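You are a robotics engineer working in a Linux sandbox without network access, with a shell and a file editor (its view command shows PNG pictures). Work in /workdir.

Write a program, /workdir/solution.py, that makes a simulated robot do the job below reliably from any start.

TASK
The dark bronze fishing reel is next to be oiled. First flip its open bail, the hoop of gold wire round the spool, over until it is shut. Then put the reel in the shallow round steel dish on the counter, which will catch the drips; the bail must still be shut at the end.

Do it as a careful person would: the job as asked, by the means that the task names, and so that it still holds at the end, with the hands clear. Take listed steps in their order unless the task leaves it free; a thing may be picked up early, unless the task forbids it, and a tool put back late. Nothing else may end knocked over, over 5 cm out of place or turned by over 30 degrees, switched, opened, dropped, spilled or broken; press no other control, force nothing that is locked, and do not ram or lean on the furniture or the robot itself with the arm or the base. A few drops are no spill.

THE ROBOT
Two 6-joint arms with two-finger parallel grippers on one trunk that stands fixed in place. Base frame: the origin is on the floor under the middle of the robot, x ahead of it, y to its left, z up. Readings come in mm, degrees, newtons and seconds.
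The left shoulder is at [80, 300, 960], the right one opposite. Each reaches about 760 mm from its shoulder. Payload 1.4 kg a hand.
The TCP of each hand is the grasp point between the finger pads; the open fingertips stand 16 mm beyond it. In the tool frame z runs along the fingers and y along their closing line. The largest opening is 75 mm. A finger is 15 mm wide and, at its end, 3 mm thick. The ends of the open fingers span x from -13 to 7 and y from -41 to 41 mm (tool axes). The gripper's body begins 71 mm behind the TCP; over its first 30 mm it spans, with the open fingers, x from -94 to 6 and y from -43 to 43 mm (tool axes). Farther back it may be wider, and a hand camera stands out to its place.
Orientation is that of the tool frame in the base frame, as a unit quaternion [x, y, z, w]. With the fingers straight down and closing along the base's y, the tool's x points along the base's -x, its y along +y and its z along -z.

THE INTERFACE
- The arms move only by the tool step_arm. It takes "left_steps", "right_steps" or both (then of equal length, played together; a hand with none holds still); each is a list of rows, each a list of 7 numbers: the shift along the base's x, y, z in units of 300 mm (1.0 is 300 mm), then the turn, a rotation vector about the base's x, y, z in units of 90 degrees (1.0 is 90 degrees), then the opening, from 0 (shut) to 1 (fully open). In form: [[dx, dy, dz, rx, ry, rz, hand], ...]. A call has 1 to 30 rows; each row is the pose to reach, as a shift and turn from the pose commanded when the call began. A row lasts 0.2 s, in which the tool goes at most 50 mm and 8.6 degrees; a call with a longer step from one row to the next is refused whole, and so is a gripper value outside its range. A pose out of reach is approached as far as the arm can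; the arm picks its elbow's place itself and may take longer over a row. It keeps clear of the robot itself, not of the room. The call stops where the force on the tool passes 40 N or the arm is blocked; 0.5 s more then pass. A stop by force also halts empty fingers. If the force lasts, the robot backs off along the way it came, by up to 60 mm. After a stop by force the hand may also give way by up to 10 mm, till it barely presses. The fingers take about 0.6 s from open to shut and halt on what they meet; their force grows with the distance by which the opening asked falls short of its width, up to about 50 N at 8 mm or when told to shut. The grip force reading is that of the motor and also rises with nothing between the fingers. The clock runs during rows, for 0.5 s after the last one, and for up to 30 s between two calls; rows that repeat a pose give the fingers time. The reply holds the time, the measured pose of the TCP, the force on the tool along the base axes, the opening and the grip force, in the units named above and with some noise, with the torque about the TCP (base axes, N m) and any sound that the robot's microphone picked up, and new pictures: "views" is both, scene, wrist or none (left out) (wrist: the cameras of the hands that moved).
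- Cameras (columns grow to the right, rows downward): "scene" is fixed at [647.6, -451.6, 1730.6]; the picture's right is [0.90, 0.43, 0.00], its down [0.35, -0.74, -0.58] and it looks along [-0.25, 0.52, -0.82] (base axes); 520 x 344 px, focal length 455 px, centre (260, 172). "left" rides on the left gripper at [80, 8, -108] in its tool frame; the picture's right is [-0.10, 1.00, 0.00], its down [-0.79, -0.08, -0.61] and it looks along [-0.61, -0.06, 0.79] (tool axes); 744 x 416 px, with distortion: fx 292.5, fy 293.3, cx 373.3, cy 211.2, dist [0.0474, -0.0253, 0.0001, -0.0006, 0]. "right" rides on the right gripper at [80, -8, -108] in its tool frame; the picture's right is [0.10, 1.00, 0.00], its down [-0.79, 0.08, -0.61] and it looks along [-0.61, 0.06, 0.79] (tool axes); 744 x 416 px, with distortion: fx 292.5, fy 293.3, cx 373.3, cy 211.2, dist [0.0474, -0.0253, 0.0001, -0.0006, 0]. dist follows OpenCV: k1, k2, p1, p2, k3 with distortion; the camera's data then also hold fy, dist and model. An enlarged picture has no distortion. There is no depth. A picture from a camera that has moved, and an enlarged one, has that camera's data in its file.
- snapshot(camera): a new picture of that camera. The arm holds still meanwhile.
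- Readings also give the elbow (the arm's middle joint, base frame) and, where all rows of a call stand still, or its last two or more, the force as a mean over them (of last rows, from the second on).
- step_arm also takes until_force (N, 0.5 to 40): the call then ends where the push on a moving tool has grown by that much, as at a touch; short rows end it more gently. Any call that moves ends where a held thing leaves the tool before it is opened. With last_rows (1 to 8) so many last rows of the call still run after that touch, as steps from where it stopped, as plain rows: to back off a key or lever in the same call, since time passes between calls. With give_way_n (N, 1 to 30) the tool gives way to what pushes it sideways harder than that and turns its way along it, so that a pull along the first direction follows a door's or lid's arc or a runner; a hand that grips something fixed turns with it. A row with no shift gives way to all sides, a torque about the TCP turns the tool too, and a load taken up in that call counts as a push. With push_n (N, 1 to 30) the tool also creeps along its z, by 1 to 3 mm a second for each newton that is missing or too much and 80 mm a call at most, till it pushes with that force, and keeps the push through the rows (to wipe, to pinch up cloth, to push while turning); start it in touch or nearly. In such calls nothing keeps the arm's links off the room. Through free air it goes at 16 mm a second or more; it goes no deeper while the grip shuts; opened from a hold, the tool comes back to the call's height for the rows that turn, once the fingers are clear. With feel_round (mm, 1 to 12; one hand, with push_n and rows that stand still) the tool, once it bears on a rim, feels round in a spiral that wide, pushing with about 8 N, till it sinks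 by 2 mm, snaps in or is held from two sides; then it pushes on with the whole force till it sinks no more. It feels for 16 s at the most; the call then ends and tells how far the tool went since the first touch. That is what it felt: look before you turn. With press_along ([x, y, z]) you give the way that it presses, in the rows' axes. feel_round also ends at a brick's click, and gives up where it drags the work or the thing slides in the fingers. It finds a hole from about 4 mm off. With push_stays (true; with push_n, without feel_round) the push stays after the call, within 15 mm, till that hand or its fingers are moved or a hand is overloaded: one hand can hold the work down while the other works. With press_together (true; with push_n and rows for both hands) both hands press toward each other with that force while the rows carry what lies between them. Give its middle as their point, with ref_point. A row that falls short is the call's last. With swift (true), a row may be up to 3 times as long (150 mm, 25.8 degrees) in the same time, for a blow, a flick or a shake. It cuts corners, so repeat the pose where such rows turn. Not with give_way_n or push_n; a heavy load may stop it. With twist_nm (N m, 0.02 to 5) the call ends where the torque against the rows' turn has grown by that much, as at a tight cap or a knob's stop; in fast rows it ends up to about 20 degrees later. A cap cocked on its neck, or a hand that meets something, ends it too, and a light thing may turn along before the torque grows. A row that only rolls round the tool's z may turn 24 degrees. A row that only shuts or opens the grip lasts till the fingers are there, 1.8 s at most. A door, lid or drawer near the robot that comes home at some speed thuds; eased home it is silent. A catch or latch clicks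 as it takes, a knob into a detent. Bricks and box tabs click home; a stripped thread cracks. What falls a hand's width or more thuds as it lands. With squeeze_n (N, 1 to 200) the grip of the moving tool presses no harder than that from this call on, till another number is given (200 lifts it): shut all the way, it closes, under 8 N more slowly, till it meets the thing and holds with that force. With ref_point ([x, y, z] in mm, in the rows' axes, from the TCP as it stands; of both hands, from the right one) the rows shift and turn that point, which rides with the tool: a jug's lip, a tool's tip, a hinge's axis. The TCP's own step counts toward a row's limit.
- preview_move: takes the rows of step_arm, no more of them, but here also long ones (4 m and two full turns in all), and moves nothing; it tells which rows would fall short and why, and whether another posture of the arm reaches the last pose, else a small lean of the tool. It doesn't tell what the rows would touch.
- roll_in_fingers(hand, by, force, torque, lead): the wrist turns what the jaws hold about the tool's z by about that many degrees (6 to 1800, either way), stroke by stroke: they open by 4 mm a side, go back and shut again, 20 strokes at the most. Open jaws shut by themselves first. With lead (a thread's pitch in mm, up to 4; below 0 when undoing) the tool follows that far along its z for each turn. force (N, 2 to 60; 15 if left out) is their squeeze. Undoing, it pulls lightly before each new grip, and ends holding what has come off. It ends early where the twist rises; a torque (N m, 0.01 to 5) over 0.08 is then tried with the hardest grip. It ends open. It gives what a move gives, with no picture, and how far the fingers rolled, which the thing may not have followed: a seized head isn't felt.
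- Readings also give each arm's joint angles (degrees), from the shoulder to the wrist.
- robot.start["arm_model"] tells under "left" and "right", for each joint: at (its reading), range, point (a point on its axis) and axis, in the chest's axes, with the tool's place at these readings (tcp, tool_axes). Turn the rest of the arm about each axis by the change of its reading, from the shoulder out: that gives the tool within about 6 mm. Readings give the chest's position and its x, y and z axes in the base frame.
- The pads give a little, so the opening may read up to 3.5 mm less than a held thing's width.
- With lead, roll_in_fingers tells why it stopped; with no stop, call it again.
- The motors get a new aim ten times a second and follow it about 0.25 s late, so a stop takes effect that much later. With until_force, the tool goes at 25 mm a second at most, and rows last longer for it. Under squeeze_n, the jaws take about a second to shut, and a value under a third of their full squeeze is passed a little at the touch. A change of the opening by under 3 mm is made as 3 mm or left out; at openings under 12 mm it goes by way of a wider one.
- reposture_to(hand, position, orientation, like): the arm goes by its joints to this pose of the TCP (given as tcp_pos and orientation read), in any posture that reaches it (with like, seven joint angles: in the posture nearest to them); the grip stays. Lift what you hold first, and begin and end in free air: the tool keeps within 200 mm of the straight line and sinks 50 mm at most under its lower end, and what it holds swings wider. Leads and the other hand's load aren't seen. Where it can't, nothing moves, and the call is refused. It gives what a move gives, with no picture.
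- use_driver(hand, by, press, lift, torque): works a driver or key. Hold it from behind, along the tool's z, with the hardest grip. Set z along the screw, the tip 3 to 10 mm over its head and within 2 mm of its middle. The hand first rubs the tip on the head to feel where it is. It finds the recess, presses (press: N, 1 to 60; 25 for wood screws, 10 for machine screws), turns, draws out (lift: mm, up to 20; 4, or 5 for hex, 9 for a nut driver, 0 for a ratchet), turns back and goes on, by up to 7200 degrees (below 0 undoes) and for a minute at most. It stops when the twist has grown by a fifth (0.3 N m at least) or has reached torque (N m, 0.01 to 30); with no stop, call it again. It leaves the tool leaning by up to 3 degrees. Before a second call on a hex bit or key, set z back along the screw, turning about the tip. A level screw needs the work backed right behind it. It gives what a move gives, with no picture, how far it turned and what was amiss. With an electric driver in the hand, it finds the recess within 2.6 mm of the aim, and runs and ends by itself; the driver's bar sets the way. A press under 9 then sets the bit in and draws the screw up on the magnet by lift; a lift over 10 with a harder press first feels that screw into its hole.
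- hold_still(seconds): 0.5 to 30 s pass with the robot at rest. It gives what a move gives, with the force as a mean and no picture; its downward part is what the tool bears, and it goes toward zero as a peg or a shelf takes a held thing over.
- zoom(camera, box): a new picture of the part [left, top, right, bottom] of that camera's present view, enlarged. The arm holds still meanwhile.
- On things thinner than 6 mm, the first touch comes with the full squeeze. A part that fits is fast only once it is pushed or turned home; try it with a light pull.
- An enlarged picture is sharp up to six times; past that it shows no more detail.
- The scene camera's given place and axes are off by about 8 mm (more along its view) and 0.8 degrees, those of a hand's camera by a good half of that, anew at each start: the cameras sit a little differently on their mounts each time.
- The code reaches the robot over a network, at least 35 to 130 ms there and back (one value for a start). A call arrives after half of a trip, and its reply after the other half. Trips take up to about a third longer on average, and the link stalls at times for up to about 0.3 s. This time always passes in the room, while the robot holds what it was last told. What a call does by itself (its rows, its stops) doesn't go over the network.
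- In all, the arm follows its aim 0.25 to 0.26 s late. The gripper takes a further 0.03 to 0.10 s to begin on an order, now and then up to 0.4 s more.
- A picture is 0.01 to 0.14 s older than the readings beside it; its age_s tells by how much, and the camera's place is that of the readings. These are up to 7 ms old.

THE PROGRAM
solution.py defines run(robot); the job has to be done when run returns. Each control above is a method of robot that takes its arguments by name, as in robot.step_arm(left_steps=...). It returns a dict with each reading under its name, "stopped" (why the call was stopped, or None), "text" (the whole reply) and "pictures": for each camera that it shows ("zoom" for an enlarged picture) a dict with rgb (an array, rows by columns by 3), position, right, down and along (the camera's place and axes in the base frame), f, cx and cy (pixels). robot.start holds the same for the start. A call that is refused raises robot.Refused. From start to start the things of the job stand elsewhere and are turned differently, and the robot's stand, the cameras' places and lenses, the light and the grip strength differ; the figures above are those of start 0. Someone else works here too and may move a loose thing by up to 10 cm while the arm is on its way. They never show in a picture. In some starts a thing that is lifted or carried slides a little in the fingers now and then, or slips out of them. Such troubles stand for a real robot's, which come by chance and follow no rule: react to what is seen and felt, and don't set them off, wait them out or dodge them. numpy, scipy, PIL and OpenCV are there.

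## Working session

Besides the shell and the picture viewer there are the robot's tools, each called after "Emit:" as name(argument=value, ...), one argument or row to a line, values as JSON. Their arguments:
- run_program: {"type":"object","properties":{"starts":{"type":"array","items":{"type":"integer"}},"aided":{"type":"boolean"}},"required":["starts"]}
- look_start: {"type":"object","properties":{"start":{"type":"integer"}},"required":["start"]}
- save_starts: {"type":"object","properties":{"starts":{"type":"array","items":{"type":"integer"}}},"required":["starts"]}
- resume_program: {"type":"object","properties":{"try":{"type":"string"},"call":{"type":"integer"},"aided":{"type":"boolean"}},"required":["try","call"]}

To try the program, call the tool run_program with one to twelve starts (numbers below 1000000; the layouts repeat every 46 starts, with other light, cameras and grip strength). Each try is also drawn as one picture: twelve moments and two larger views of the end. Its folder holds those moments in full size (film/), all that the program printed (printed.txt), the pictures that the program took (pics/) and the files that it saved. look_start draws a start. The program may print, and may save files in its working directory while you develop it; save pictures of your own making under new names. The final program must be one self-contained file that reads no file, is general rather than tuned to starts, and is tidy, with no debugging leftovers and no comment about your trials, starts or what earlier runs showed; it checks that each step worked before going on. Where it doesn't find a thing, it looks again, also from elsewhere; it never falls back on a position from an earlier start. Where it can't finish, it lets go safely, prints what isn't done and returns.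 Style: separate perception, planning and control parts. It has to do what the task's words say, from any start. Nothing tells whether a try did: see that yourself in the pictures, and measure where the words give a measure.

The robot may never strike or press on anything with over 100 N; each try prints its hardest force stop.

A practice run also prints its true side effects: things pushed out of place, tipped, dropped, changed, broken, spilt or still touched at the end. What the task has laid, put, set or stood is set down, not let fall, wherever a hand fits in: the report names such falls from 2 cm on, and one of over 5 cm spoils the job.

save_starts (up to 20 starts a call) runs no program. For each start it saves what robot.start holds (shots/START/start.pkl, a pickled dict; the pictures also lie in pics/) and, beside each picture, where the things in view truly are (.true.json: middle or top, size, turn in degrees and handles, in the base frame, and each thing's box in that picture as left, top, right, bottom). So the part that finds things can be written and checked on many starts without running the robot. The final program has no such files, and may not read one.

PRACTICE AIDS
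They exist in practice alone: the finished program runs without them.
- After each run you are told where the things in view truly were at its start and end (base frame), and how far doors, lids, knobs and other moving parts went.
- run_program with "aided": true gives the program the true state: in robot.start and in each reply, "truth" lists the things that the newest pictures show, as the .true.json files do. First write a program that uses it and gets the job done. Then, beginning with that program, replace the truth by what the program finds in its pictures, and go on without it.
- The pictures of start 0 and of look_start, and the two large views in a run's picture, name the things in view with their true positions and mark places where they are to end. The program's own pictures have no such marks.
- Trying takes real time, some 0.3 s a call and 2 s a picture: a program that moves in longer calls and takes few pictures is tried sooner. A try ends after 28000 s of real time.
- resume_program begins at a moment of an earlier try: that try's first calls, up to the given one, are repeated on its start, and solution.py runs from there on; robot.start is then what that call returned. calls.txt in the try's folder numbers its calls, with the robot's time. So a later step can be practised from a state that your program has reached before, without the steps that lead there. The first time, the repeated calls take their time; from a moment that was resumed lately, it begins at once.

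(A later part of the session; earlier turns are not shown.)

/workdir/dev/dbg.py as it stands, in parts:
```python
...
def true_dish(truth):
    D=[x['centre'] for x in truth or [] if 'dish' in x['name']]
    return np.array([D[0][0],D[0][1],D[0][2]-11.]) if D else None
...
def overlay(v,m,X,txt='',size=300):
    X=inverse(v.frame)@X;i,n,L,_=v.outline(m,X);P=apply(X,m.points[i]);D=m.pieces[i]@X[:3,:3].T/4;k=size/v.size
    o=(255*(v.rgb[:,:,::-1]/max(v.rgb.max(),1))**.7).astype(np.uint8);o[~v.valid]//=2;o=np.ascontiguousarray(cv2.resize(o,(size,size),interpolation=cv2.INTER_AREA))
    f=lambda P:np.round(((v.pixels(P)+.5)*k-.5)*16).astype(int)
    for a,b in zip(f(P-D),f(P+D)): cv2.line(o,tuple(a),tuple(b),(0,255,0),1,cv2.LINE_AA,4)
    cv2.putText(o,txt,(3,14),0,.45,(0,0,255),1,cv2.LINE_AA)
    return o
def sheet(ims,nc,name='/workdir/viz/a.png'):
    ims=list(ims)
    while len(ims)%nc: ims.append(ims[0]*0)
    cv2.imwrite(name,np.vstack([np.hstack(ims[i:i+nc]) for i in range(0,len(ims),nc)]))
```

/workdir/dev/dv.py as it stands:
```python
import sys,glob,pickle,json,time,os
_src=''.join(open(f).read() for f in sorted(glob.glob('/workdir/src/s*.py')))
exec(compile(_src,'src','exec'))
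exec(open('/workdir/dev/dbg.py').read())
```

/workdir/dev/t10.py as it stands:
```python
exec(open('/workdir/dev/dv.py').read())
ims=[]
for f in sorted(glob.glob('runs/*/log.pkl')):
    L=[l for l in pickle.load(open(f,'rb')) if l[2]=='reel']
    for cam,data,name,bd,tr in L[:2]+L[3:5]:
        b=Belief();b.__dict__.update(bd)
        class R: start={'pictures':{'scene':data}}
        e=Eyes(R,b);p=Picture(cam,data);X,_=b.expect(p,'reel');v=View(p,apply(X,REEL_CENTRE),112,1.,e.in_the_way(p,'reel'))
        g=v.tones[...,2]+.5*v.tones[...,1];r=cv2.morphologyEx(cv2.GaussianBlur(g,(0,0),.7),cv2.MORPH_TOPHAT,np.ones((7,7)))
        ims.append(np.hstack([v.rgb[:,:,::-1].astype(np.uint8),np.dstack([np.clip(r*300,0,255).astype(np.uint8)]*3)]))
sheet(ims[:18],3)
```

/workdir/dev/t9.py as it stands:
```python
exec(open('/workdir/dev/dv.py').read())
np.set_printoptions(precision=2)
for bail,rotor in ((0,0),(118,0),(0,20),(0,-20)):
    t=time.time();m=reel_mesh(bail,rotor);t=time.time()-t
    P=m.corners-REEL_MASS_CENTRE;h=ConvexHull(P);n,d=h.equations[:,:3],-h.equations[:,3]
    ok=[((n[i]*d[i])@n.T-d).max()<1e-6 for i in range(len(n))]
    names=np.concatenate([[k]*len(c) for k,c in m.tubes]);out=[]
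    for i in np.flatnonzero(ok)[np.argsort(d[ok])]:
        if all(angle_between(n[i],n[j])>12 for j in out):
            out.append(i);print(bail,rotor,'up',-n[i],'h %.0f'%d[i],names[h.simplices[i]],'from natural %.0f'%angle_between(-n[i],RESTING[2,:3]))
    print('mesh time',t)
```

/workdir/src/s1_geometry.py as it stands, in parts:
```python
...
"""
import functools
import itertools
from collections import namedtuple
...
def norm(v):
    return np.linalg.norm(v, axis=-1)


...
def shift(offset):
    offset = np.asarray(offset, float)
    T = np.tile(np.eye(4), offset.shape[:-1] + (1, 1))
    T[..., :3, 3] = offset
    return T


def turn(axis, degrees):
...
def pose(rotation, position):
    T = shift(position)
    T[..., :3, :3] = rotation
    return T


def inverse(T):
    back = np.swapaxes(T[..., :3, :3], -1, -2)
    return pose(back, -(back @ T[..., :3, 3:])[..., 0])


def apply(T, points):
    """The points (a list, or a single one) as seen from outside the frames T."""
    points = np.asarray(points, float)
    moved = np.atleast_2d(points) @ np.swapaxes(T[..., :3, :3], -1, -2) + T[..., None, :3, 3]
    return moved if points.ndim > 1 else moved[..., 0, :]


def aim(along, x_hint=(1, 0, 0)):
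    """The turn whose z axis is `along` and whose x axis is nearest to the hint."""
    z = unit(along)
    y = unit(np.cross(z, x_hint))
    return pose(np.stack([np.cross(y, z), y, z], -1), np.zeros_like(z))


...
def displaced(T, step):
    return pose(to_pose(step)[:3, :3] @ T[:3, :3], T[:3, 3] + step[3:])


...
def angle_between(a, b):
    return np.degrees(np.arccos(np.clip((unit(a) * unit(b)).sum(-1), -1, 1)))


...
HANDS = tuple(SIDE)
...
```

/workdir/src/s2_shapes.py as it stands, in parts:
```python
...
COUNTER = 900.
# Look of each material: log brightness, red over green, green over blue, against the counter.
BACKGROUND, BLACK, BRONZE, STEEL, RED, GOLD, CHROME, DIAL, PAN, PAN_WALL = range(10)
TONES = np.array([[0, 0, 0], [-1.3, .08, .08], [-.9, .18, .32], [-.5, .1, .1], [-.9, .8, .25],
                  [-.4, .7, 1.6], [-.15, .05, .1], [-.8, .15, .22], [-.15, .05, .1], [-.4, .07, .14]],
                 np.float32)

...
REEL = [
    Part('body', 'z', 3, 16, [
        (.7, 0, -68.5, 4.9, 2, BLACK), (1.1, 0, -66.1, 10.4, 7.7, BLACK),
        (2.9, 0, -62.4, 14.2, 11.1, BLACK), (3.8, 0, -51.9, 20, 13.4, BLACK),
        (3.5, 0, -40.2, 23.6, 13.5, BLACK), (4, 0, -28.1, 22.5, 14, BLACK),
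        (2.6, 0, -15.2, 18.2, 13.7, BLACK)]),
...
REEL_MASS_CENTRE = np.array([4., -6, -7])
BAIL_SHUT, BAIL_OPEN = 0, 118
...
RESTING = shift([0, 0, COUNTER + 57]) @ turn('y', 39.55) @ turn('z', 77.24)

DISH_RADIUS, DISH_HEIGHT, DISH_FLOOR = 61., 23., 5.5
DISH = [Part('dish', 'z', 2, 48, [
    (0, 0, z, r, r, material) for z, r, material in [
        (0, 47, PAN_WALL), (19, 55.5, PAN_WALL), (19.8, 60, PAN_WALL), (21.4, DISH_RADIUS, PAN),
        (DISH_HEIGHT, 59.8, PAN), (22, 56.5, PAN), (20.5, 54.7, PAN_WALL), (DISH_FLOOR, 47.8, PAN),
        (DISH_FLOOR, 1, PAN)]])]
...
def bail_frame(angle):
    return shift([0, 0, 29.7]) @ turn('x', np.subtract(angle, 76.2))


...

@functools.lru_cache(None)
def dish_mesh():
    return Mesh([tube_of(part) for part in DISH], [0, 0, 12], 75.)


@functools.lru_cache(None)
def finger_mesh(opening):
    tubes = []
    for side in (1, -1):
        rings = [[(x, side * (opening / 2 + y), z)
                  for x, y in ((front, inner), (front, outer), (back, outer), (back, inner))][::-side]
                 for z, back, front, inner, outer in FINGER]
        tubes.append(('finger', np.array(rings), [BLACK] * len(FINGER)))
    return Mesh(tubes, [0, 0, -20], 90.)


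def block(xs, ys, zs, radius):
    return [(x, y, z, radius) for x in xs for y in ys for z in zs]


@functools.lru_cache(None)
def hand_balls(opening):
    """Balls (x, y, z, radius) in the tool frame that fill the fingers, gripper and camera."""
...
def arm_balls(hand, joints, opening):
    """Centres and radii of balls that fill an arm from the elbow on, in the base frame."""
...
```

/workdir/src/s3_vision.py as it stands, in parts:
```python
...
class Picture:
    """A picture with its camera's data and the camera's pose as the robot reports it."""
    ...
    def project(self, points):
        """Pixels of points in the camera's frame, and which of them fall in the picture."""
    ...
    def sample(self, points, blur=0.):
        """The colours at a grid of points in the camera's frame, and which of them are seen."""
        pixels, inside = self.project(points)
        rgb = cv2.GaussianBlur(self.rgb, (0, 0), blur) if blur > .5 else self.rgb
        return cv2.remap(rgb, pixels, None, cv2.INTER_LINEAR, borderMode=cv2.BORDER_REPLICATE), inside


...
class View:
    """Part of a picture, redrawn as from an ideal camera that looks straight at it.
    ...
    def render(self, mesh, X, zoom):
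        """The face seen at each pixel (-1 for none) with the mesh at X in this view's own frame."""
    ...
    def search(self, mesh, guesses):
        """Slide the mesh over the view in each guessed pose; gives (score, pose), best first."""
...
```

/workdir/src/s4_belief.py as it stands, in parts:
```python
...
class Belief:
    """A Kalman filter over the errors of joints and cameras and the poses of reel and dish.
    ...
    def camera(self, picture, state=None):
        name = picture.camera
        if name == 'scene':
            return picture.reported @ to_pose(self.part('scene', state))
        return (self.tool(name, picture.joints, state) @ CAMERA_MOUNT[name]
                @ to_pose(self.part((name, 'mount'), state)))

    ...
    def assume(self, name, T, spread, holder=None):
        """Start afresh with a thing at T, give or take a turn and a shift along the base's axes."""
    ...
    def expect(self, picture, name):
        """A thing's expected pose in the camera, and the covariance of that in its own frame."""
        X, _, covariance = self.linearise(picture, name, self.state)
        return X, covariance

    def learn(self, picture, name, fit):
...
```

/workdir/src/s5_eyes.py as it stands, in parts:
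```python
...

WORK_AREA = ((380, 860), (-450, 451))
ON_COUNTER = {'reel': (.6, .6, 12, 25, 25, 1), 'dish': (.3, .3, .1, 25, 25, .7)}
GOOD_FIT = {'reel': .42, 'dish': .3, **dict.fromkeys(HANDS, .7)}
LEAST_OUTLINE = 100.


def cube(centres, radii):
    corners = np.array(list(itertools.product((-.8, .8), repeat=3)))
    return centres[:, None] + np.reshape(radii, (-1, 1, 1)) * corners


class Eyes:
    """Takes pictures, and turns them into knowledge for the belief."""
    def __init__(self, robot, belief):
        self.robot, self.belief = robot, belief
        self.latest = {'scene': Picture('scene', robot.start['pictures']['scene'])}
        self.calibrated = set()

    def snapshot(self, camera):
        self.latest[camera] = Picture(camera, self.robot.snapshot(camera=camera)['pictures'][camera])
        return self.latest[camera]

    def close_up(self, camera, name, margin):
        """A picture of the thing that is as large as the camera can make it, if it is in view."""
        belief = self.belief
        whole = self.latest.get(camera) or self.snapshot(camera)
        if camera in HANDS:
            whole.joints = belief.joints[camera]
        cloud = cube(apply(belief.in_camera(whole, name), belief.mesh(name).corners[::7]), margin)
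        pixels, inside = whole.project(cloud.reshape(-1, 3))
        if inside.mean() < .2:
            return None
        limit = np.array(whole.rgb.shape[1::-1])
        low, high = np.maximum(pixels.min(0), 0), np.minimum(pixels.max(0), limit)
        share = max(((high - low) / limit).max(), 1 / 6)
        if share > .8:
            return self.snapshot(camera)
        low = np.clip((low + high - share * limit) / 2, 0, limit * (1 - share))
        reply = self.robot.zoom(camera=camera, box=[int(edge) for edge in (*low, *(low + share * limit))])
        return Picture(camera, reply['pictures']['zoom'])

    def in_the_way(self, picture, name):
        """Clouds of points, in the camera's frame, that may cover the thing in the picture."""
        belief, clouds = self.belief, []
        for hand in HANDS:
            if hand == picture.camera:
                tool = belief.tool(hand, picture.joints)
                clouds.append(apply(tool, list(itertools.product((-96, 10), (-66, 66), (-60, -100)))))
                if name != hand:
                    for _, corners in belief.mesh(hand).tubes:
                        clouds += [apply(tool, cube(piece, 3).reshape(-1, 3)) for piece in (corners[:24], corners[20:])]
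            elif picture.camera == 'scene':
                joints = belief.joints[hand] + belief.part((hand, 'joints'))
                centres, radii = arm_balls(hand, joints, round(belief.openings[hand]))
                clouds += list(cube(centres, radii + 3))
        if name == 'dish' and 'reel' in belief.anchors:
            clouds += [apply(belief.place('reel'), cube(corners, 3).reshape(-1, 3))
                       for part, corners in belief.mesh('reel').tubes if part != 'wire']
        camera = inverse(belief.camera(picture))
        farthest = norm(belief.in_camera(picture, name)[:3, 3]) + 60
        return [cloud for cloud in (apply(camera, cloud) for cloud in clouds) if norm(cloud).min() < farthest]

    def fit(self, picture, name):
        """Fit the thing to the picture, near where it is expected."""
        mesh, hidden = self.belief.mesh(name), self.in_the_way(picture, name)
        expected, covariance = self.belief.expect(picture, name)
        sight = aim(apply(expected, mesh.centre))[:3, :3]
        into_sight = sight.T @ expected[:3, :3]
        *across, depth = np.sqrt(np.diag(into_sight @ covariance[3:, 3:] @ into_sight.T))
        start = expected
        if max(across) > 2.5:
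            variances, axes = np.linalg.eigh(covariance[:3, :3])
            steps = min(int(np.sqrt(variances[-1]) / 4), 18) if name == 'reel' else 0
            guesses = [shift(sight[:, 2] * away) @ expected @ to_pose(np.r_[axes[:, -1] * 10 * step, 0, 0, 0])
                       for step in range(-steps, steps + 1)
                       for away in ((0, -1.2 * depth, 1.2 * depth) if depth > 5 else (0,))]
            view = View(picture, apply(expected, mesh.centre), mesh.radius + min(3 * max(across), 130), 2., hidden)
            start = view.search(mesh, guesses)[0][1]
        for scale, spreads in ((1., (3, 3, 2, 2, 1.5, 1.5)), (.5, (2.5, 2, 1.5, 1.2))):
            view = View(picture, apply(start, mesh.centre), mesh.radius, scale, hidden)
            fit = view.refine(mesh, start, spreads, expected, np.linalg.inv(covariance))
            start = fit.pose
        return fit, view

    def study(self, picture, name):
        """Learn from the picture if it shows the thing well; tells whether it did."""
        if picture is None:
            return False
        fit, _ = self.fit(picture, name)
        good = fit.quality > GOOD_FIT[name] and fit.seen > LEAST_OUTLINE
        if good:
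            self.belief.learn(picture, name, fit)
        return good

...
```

View /workdir/viz/a.png

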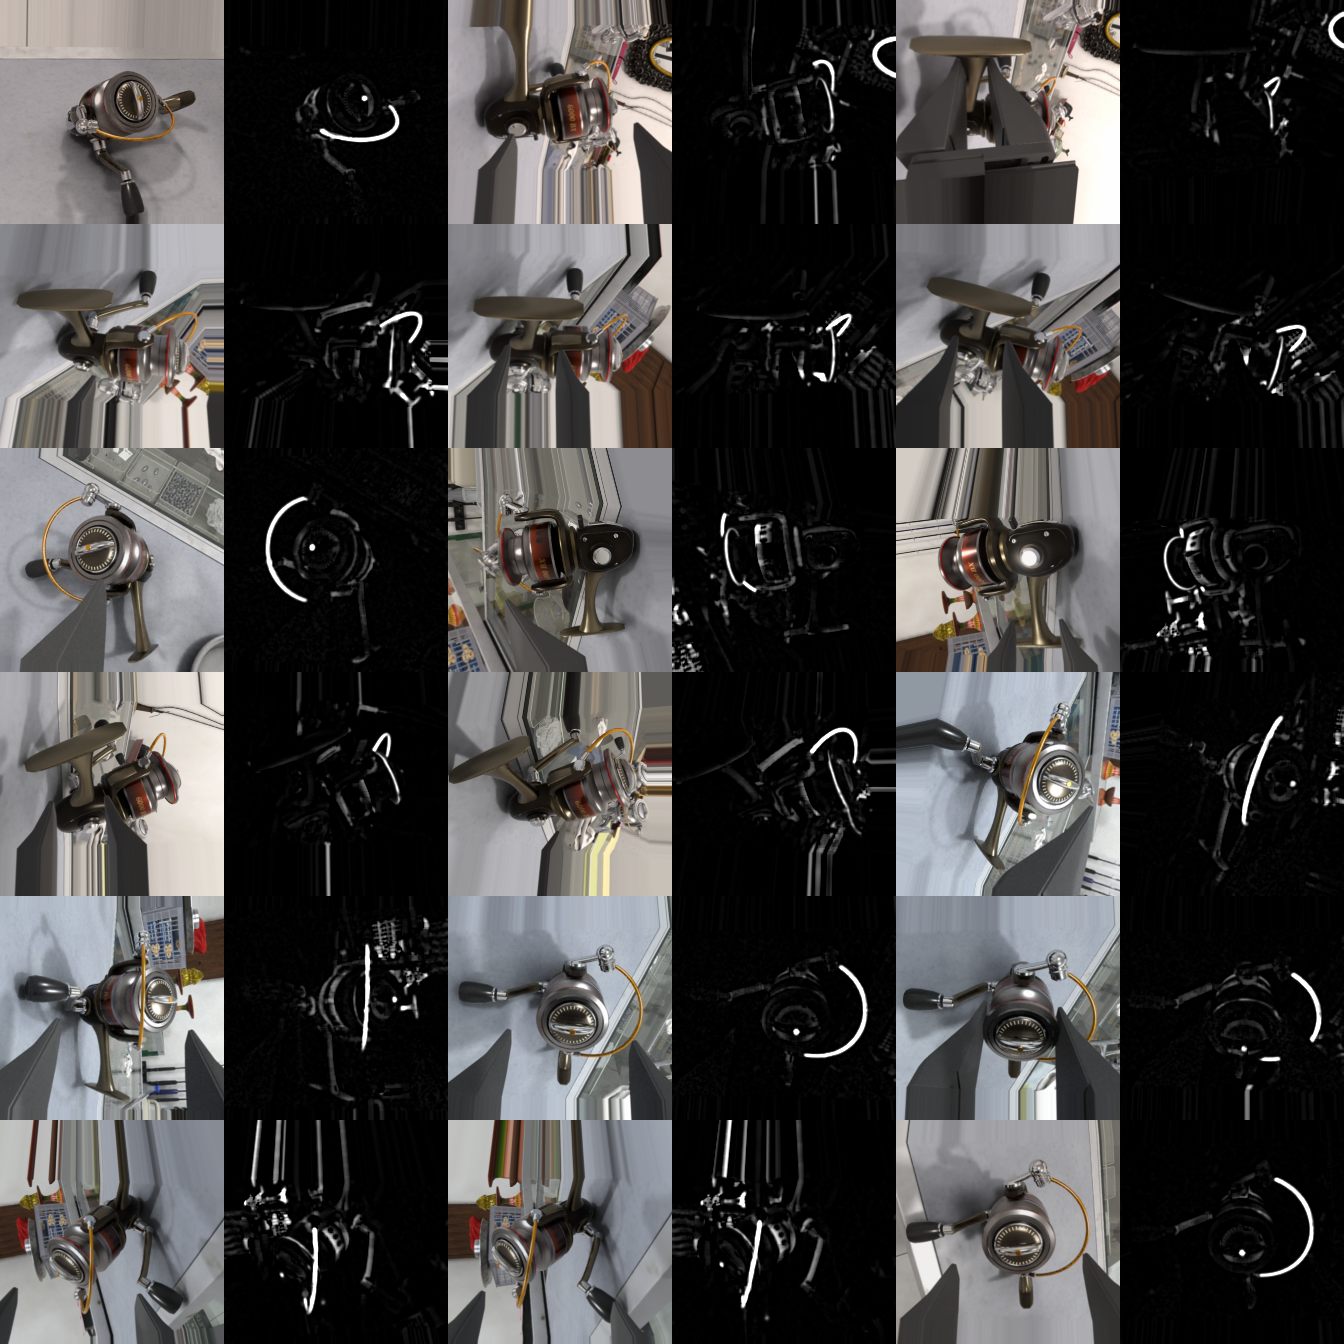

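```bash
cd /workdir; sed -i 's/names=np.concatenate(\[\[k\]\*len(c) for k,c in m.tubes\]);out=\[\]/names=m.names[cKDTree(m.points).query(m.corners)[1]];out=[]/' dev/t9.py; python3 dev/t9.py
```

```text
0 0 up [0.89 0.29 0.36] h 34 ['crank' 'rotor' 'body'] from natural 71
0 0 up [ 0.44 -0.81  0.39] h 39 ['wire' 'wire' 'body'] from natural 105
0 0 up [-0.17 -0.93  0.34] h 41 ['wire' 'foot' 'body'] from natural 107
0 0 up [ 0.14 -0.92  0.36] h 41 ['body' 'wire' 'wire'] from natural 108
0 0 up [ 0.76 -0.46  0.45] h 42 ['body' 'bail' 'body'] from natural 93
0 0 up [-0.13  0.63  0.77] h 47 ['body' 'crank' 'foot'] from natural 1
0 0 up [0.21 0.61 0.76] h 48 ['crank' 'body' 'body'] from natural 20
0 0 up [-0.44  0.37 -0.82] h 60 ['spool' 'crank' 'foot'] from natural 110
0 0 up [ 0.68  0.33 -0.66] h 61 ['bail' 'crank' 'spool'] from natural 114
0 0 up [-0.45 -0.14 -0.88] h 64 ['foot' 'spool' 'spool'] from natural 135
0 0 up [-0.71  0.7   0.03] h 67 ['foot' 'crank' 'foot'] from natural 56
0 0 up [ 0.11 -0.41 -0.91] h 72 ['wire' 'spool' 'wire'] from natural 165
mesh time 0.02779865264892578
118 0 up [-0.19 -0.98  0.05] h 33 ['body' 'spool' 'foot'] from natural 123
118 0 up [ 0.54 -0.82  0.17] h 33 ['rotor' 'rotor' 'body'] from natural 117
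118 0 up [ 0.29 -0.95  0.11] h 33 ['spool' 'spool' 'body'] from natural 123
118 0 up [0.87 0.31 0.39] h 35 ['bail' 'body' 'crank'] from natural 68
118 0 up [-0.13  0.63  0.77] h 47 ['crank' 'foot' 'body'] from natural 1
118 0 up [0.21 0.61 0.76] h 48 ['body' 'body' 'crank'] from natural 20
118 0 up [-0.44 -0.36 -0.82] h 64 ['foot' 'spool' 'spool'] from natural 143
118 0 up [-0.71  0.7   0.03] h 67 ['foot' 'crank' 'foot'] from natural 56
118 0 up [-0.62  0.56 -0.55] h 69 ['wire' 'crank' 'foot'] from natural 90
118 0 up [ 0.17  0.59 -0.79] h 84 ['crank' 'wire' 'wire'] from natural 105
mesh time 0.025618314743041992
0 20 up [0.93 0.23 0.28] h 34 ['crank' 'rotor' 'switch'] from natural 77
0 20 up [ 0.23 -0.9   0.37] h 40 ['body' 'bail' 'wire'] from natural 108
0 20 up [-0.16 -0.92  0.34] h 41 ['foot' 'wire' 'body'] from natural 107
0 20 up [-0.13  0.63  0.77] h 47 ['foot' 'body' 'crank'] from natural 1
0 20 up [0.21 0.6  0.77] h 48 ['crank' 'body' 'body'] from natural 20
0 20 up [-0.44  0.39 -0.81] h 60 ['spool' 'crank' 'foot'] from natural 108
0 20 up [-0.7   0.72  0.03] h 66 ['crank' 'foot' 'foot'] from natural 56
0 20 up [ 0.22 -0.41 -0.89] h 71 ['wire' 'bail' 'spool'] from natural 165
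mesh time 0.026151657104492188
0 -20 up [0.85 0.35 0.4 ] h 35 ['body' 'crank' 'bail'] from natural 66
0 -20 up [ 0.75 -0.54  0.39] h 39 ['bail' 'body' 'wire'] from natural 98
0 -20 up [ 0.43 -0.81  0.39] h 39 ['wire' 'body' 'body'] from natural 105
0 -20 up [-0.17 -0.93  0.33] h 40 ['wire' 'foot' 'body'] from natural 107
0 -20 up [ 0.07 -0.93  0.35] h 41 ['wire' 'body' 'body'] from natural 109
0 -20 up [-0.13  0.63  0.77] h 47 ['crank' 'foot' 'body'] from natural 1
0 -20 up [-0.44  0.35 -0.83] h 60 ['spool' 'crank' 'foot'] from natural 111
0 -20 up [ 0.46  0.35 -0.82] h 64 ['bail' 'crank' 'spool'] from natural 118
0 -20 up [-0.45 -0.14 -0.88] h 64 ['spool' 'foot' 'spool'] from natural 135
0 -20 up [-0.72  0.69  0.03] h 68 ['foot' 'foot' 'crank'] from natural 57
0 -20 up [ 0.39 -0.15 -0.91] h 69 ['spool' 'bail' 'spool'] from natural 148
mesh time 0.026326656341552734
```

```bash
cd /workdir; cat > dev/t11.py <<'E'
exec(open('/workdir/dev/dv.py').read())
ims=[];rng=np.random.default_rng(0)
L=pickle.load(open('runs/015_start28/log.pkl','rb'))
for i,(cam,data,name,bd,tr) in enumerate(L):
    if i not in (4,5,9,11,13,15,17,19,21): continue
    out=[]
    for off in ((0,0),(8,-6),(50,30),(-40,60)):
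        b=Belief();b.__dict__.update(pickle.loads(pickle.dumps(bd)))
        class R: start={'pictures':{'scene':data}}
        e=Eyes(R,b);p=Picture(cam,data);D=true_dish(tr)
        if name=='reel': e.study(p,'reel')
        b.assume('dish',shift(D+[*off,0]),(.3,.3,.1,7,7,.7));fit,v=e.fit(p,'dish')
        out.append('%.2f/%d %s'%(fit.quality,fit.seen,((b.camera(p)@fit.pose)[:3,3]-D).round()))
        if off==(8,-6): ims.append(overlay(v,dish_mesh(),fit.pose,str(i)))
    print(i,name,*out)
sheet(ims,5)
E
python3 dev/t11.py
```

```text
4 dish 0.41/515 [-3.  1. 10.] 0.41/512 [-3.  1. 10.] 0.19/449 [ 23.   5. -15.] 0.14/539 [-8.  9.  4.]
5 dish 0.38/445 [ 0. -3.  1.] 0.38/447 [ 0. -3.  1.] 0.08/426 [45. 30. -0.] 0.01/293 [-40.  60.  -0.]
9 dish 0.19/262 [-6.  0. -0.] 0.19/262 [-6. -0. -0.] 0.02/156 [50. 30. -0.] 0.01/259 [-40.  60.  -0.]
11 reel 0.28/233 [ 1. -2.  0.] 0.28/230 [ 2. -2.  0.] 0.05/186 [47. 29. -0.] 0.05/144 [-41.  61.  -0.]
13 dish 0.23/201 [-3.  1.  0.] 0.21/179 [4. 1. 0.] 0.02/158 [52. 31.  0.] 0.01/203 [-40.  60.   0.]
15 reel 0.28/221 [-1. -2. -0.] 0.21/215 [ 2. -1.  0.] 0.07/151 [44. 30. -0.] 0.02/121 [-40.  60.   0.]
17 dish 0.21/182 [-3.  3. -0.] 0.22/174 [1. 3. 0.] 0.03/124 [50. 30. -0.] 0.01/189 [-40.  60.   0.]
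19 reel 0.27/222 [-2. -3.  0.] 0.24/212 [ 2. -3. -0.] 0.08/141 [46. 30. -0.] 0.02/117 [-40.  60.  -0.]
21 dish 0.22/187 [-3.  3. -0.] 0.22/170 [ 3.  4. -0.] 0.03/151 [47. 29. -0.] 0.01/192 [-40.  60.   0.]
```

View /workdir/viz/a.png

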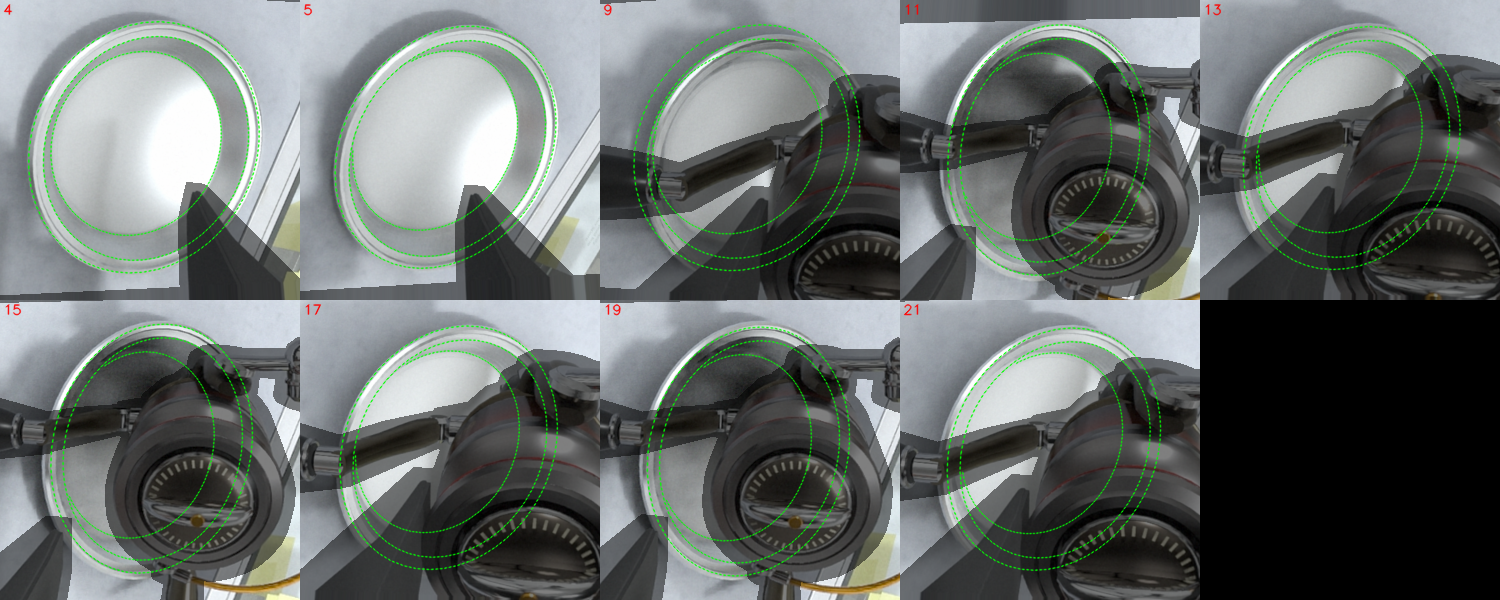

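```bash
cd /workdir; python3 - <<'E'
p='src/s2_shapes.py';s=open(p).read()
s=s.replace('''BACKGROUND, BLACK, BRONZE, STEEL, RED, GOLD, CHROME, DIAL, PAN, PAN_WALL = range(10)
TONES = np.array([[0, 0, 0], [-1.3, .08, .08], [-.9, .18, .32], [-.5, .1, .1], [-.9, .8, .25],
                  [-.4, .7, 1.6], [-.15, .05, .1], [-.8, .15, .22], [-.15, .05, .1], [-.4, .07, .14]],
                 np.float32)''','''BACKGROUND, BLACK, BRONZE, STEEL, RED, GOLD, CHROME, DIAL, PAN, PAN_WALL, PAN_RIM = range(11)
TONES = np.array([[0, 0, 0], [-1.3, .08, .08], [-.9, .18, .32], [-.5, .1, .1], [-.9, .8, .25],
                  [-.4, .7, 1.6], [-.15, .05, .1], [-.8, .15, .22], [0, .05, .1], [-.35, .07, .14],
                  [.35, .05, .1]], np.float32)''')
s=s.replace('''(21.4, DISH_RADIUS, PAN),
        (DISH_HEIGHT, 59.8, PAN), (22, 56.5, PAN), (20.5''','''(21.4, DISH_RADIUS, PAN_RIM),
        (DISH_HEIGHT, 59.8, PAN_RIM), (22, 56.5, PAN_RIM), (20.5''')
s=s.replace('''
DISH_RADIUS, DISH_HEIGHT, DISH_FLOOR''','''# How it lies in the dish, from the dish's middle: body on the floor, crank and stem over the rim.
SEATED = shift([7, -14, 4]) @ displaced(RESTING, np.array([-2.5, 2.5, 0, 0, 0, -COUNTER]))
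SPOOL_WIDTH = 57.

DISH_RADIUS, DISH_HEIGHT, DISH_FLOOR''')
s=s.replace('''@functools.lru_cache(None)
def dish_mesh''','''@functools.lru_cache(None)
def wire_points():
    """Points 2 mm apart along the gold wire, in the bail's frame."""
    line = np.array(next(part.sections for part in REEL if part.name == 'wire'))[1:, :3]
    run = np.r_[0, np.cumsum(norm(np.diff(line, axis=0)))]
    return np.transpose([np.interp(np.arange(0, run[-1], 2), run, column) for column in line.T])


def lying_poses(mesh):
    """The ways in which the reel may lie on the counter after a short fall, the usual one first."""
    planes = ConvexHull(mesh.corners - REEL_MASS_CENTRE).equations
    downs, heights = planes[:, :3], -planes[:, 3]
    stable = (((downs * heights[:, None]) @ downs.T - heights).max(1) < 1e-6) & (heights < 45)
    poses = [RESTING]
    for down, height in sorted(zip(downs[stable], heights[stable]), key=lambda entry: entry[0] @ RESTING[2, :3]):
        if all(angle_between(-down, known[2, :3]) > 15 for known in poses):
            poses.append(shift([0, 0, COUNTER + height]) @ inverse(aim(-down, (0, 0, 1))) @ shift(-REEL_MASS_CENTRE))
    return poses


@functools.lru_cache(None)
def dish_mesh''')
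open(p,'w').write(s)

p='src/s3_vision.py';s=open(p).read()
s+='''
    def read_bail(self, mesh, X, rotor):
        """The angles of bail and rotor that best explain the gold wire, or None if too little shows."""
        gold = cv2.GaussianBlur(self.tones[..., 2] + .5 * self.tones[..., 1], (0, 0), .7 / self.scale)
        gold = cv2.morphologyEx(gold, cv2.MORPH_TOPHAT, np.ones((round(7 / self.scale),) * 2))
        gold = np.minimum(1, 2 * cv2.GaussianBlur(np.minimum(gold, .8), (0, 0), .8 / self.scale))
        X = inverse(self.frame) @ X
        faces, _ = self.render(mesh, X, 1)
        depths = np.where((faces < 0) | (mesh.materials[faces] == GOLD), np.inf, apply(X, mesh.middles)[faces, 2])
        bails, rotors = np.array([BAIL_SHUT, BAIL_OPEN]), np.arange(-180, 180)
        points = apply(X @ turn('z', -rotors) @ bail_frame(bails)[:, None], wire_points())
        pixels = self.pixels(points)
        u, v = np.moveaxis(np.clip(np.round(pixels), 0, self.size - 1).astype(int), -1, 0)
        lengths = (norm(np.gradient(pixels, axis=-2)) * self.scale
                   * (self.valid[v, u] & (points[..., 2] < depths[v, u] + 4)))
        evidence = ((gold[v, u] - .4) * lengths).sum(-1) - 4 * np.tanh(abs(rotors - rotor) / 15)
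        state, angle = np.unravel_index(evidence.argmax(), evidence.shape)
        if evidence[state, angle] < 15 or evidence[1 - state].max() > evidence[state, angle] - 8:
            return None
        return int(bails[state]), int(rotors[angle])
'''
open(p,'w').write(s)

p='src/s5_eyes.py';s=open(p).read()
s=s.replace('''WORK_AREA = ((380, 860), (-450, 451))
ON_COUNTER = {'reel': (.6, .6, 12, 25, 25, 1), 'dish': (.3, .3, .1, 25, 25, .7)}
GOOD_FIT = {'reel': .42, 'dish': .3, **dict.fromkeys(HANDS, .7)}
LEAST_OUTLINE = 100.
''','''WINDOWS = list(itertools.product(range(380, 860, 150), range(-450, 451, 150)))
ON_COUNTER = {'reel': (1, 1, 12, 25, 25, 1), 'dish': (.3, .3, .1, 25, 25, .7)}
GOOD_FIT = {'reel': .42, 'dish': .25, **dict.fromkeys(HANDS, .7)}
FAINT_DISH = .15
LEAST_OUTLINE = 100.
''')
s=s.replace('''        self.calibrated = set()
''','''        self.calibrated = set()
        self.bail_seen = False
''')
s=s.replace('''        whole = self.latest.get(camera) or self.snapshot(camera)
        if camera in HANDS:
            whole.joints = belief.joints[camera]
''','''        whole = self.latest.get(camera) or self.snapshot(camera)
        if camera in HANDS:
            whole = copy.copy(whole)
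            whole.joints = belief.joints[camera]
''')
a=s.index('    def in_the_way');b=s.index('    def fit(')
s=s[:a]+'''    def in_the_way(self, picture, name, distance):
        """Clouds of points, in the camera's frame, that may cover a thing that far from it."""
        belief, clouds = self.belief, []
        for hand in HANDS:
            if hand == picture.camera:
                tool = belief.tool(hand, picture.joints)
                clouds.append(apply(tool, list(itertools.product((-96, 10), (-66, 66), (-60, -100)))))
                if name != hand:
                    for _, corners in belief.mesh(hand).tubes:
                        clouds += [apply(tool, cube(piece, 3).reshape(-1, 3)) for piece in (corners[:24], corners[20:])]
            elif picture.camera == 'scene':
                joints = belief.joints[hand] + belief.part((hand, 'joints'))
                centres, radii = arm_balls(hand, joints, round(belief.openings[hand]))
                clouds += list(cube(centres, radii + 3))
        if name == 'dish' and 'reel' in belief.anchors:
            clouds += [apply(belief.place('reel'), cube(corners, 3).reshape(-1, 3))
                       for part, corners in belief.mesh('reel').tubes if part != 'wire']
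        camera = inverse(belief.camera(picture))
        return [cloud for cloud in (apply(camera, cloud) for cloud in clouds) if norm(cloud).min() < distance + 60]

'''+s[b:]
s=s.replace('''        mesh, hidden = self.belief.mesh(name), self.in_the_way(picture, name)
        expected, covariance = self.belief.expect(picture, name)
''','''        expected, covariance = self.belief.expect(picture, name)
        mesh, hidden = self.belief.mesh(name), self.in_the_way(picture, name, norm(expected[:3, 3]))
''')
a=s.index('    def study(')
s=s[:a]+'''    def study(self, picture, name, least=None):
        """Learn from the picture if it shows the thing well; tells whether it did."""
        belief = self.belief
        fit, view = self.fit(picture, name)
        before = belief.bail, belief.rotor
        if name == 'reel':
            angles = view.read_bail(belief.mesh(name), fit.pose, belief.rotor)
            if angles and (angles[0] != belief.bail or abs(angles[1] - belief.rotor) > 2):
                belief.bail, belief.rotor = angles
                fit, view = self.fit(picture, name)
        if fit.quality < (least or GOOD_FIT[name]) or fit.seen < LEAST_OUTLINE:
            belief.bail, belief.rotor = before
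            return False
        if name == 'reel' and angles:
            self.bail_seen = True
        belief.learn(picture, name, fit)
        return True

    def look(self, camera, name, margin=15, least=None):
        """Look for the thing where it is believed to be; tells whether it is there."""
        if camera in HANDS and camera not in self.calibrated and self.belief.openings[camera] > 65:
            if self.study(self.snapshot(camera), camera):
                self.calibrated.add(camera)
        picture = self.close_up(camera, name, margin)
        return picture is not None and self.study(picture, name, least)

    def sightings(self, picture, name, attitude):
        """The likeliest places on the counter for the thing in this attitude, all over the picture."""
        mesh, camera = self.belief.mesh(name), self.belief.camera(picture)
        poses = turn('z', np.arange(0, 360, 15 if name == 'reel' else 360)) @ attitude
        height, found = attitude[2, 3], []
        for x, y in WINDOWS:
            near = apply(inverse(camera), cube(np.array([[x, y, height]]), 70)[0])
            if picture.project(near)[1].any():
                middle = near.mean(0)
                view = View(picture, middle, mesh.radius + 82, 2.4, self.in_the_way(picture, name, norm(middle)))
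                score, X = view.search(mesh, inverse(camera) @ shift([x, y, 0]) @ poses)[0]
                ray, place = (camera @ X)[:3, 3] - camera[:3, 3], camera @ X
                spot = camera[:3, 3] + ray * (height - camera[2, 3]) / ray[2]
                turned = poses[np.argmax((poses[:, :3, :3] * place[:3, :3]).sum((1, 2)))]
                found.append((score, pose(turned[:3, :3], spot)))
        places = []
        for score, place in sorted(found, key=lambda entry: -entry[0]):
            if score > 9 and all(norm(place[:3, 3] - other[:3, 3]) > 40 for other in places):
                places.append(place)
        return places[:2]

    def find(self, camera, name, toppled=False):
        """Search all that the camera sees of the counter; tells whether the thing was found."""
        belief, picture = self.belief, self.snapshot(camera)
        attitudes = lying_poses(belief.mesh(name)) if name == 'reel' else [shift([0, 0, COUNTER])]
        known = copy.deepcopy(vars(belief))
        for attitude in attitudes[1:] if toppled else attitudes[:1]:
            for place in self.sightings(picture, name, attitude):
                belief.assume(name, place, np.add(ON_COUNTER[name], (6, 6, 0, 0, 0, 3)) if toppled else ON_COUNTER[name])
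                if self.look(camera, name, margin=35):
                    return True
        vars(belief).update(known)
        return False

    def plain_strip(self):
        """From where to where (along x) the counter round the dish is plain."""
        picture, middle = self.snapshot('scene'), self.belief.place('dish')[0, 3]
        xs, ys = middle + np.arange(-280, 281, 4.), np.arange(-450, 451, 6.)
        grid = np.stack(np.broadcast_arrays(xs[:, None], ys, COUNTER), -1)
        rgb, seen = picture.sample(apply(inverse(self.belief.camera(picture)), grid), .8)
        tones = np.ma.masked_invalid(np.where(seen[..., None], np.log(rgb + 10), np.nan))
        steps = tones[4:] - tones[:-4]
        edges = xs[2:-2][(abs(np.ma.median(steps, 1).filled(1)).max(1) > .03) | (steps.count(1)[:, 0] < 12)]
        return (min(edges[edges < middle].max(initial=middle - 230), middle - 35),
                max(edges[edges > middle].min(initial=middle + 230), middle + 25))
'''
open(p,'w').write(s)
p='src/s1_geometry.py';s=open(p).read()
s=s.replace("import functools\n","import contextlib\nimport copy\nimport functools\n")
open(p,'w').write(s)
E
sed -i 's/e.in_the_way(p,.\(dish\|reel\).)/e.in_the_way(p,name,300)/' dev/t4.py dev/t10.py; python3 dev/t11.py
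```

```text
4 dish 0.56/681 [-3.  1. 11.] 0.56/680 [-3.  1. 11.] 0.20/618 [ 19.   7. -13.] 0.56/683 [-3.  1. 11.]
5 dish 0.55/601 [-0. -3.  2.] 0.55/605 [-0. -3.  2.] 0.54/605 [ 0. -3.  2.] 0.02/386 [-39.  60.   0.]
9 dish 0.29/334 [-0.  3.  0.] 0.34/311 [ 1. -3.  0.] 0.02/215 [50. 30. -0.] 0.02/345 [-40.  60.   0.]
11 reel 0.49/323 [-2. -4.  2.] 0.49/321 [-2. -4.  2.] 0.08/254 [45. 31. -0.] 0.49/324 [-2. -4.  2.]
13 dish 0.36/253 [1. 1. 0.] 0.37/255 [1. 1. 0.] 0.03/205 [53. 31.  0.] 0.02/262 [-40.  60.   0.]
15 reel 0.45/295 [-2. -3.  1.] 0.45/297 [-2. -3.  1.] 0.43/293 [-2. -2. -0.] 0.45/297 [-2. -3.  1.]
17 dish 0.39/236 [0. 2. 0.] 0.39/236 [0. 2. 0.] 0.04/156 [52. 31.  0.] 0.02/241 [-40.  59.  -0.]
19 reel 0.45/297 [-3. -3.  1.] 0.45/294 [-3. -3.  1.] 0.42/302 [-2. -3. -0.] 0.03/157 [-40.  59.  -0.]
21 dish 0.40/239 [0. 3. 0.] 0.40/238 [0. 3. 0.] 0.03/207 [49. 30. -0.] 0.02/248 [-40.  61.   0.]
```

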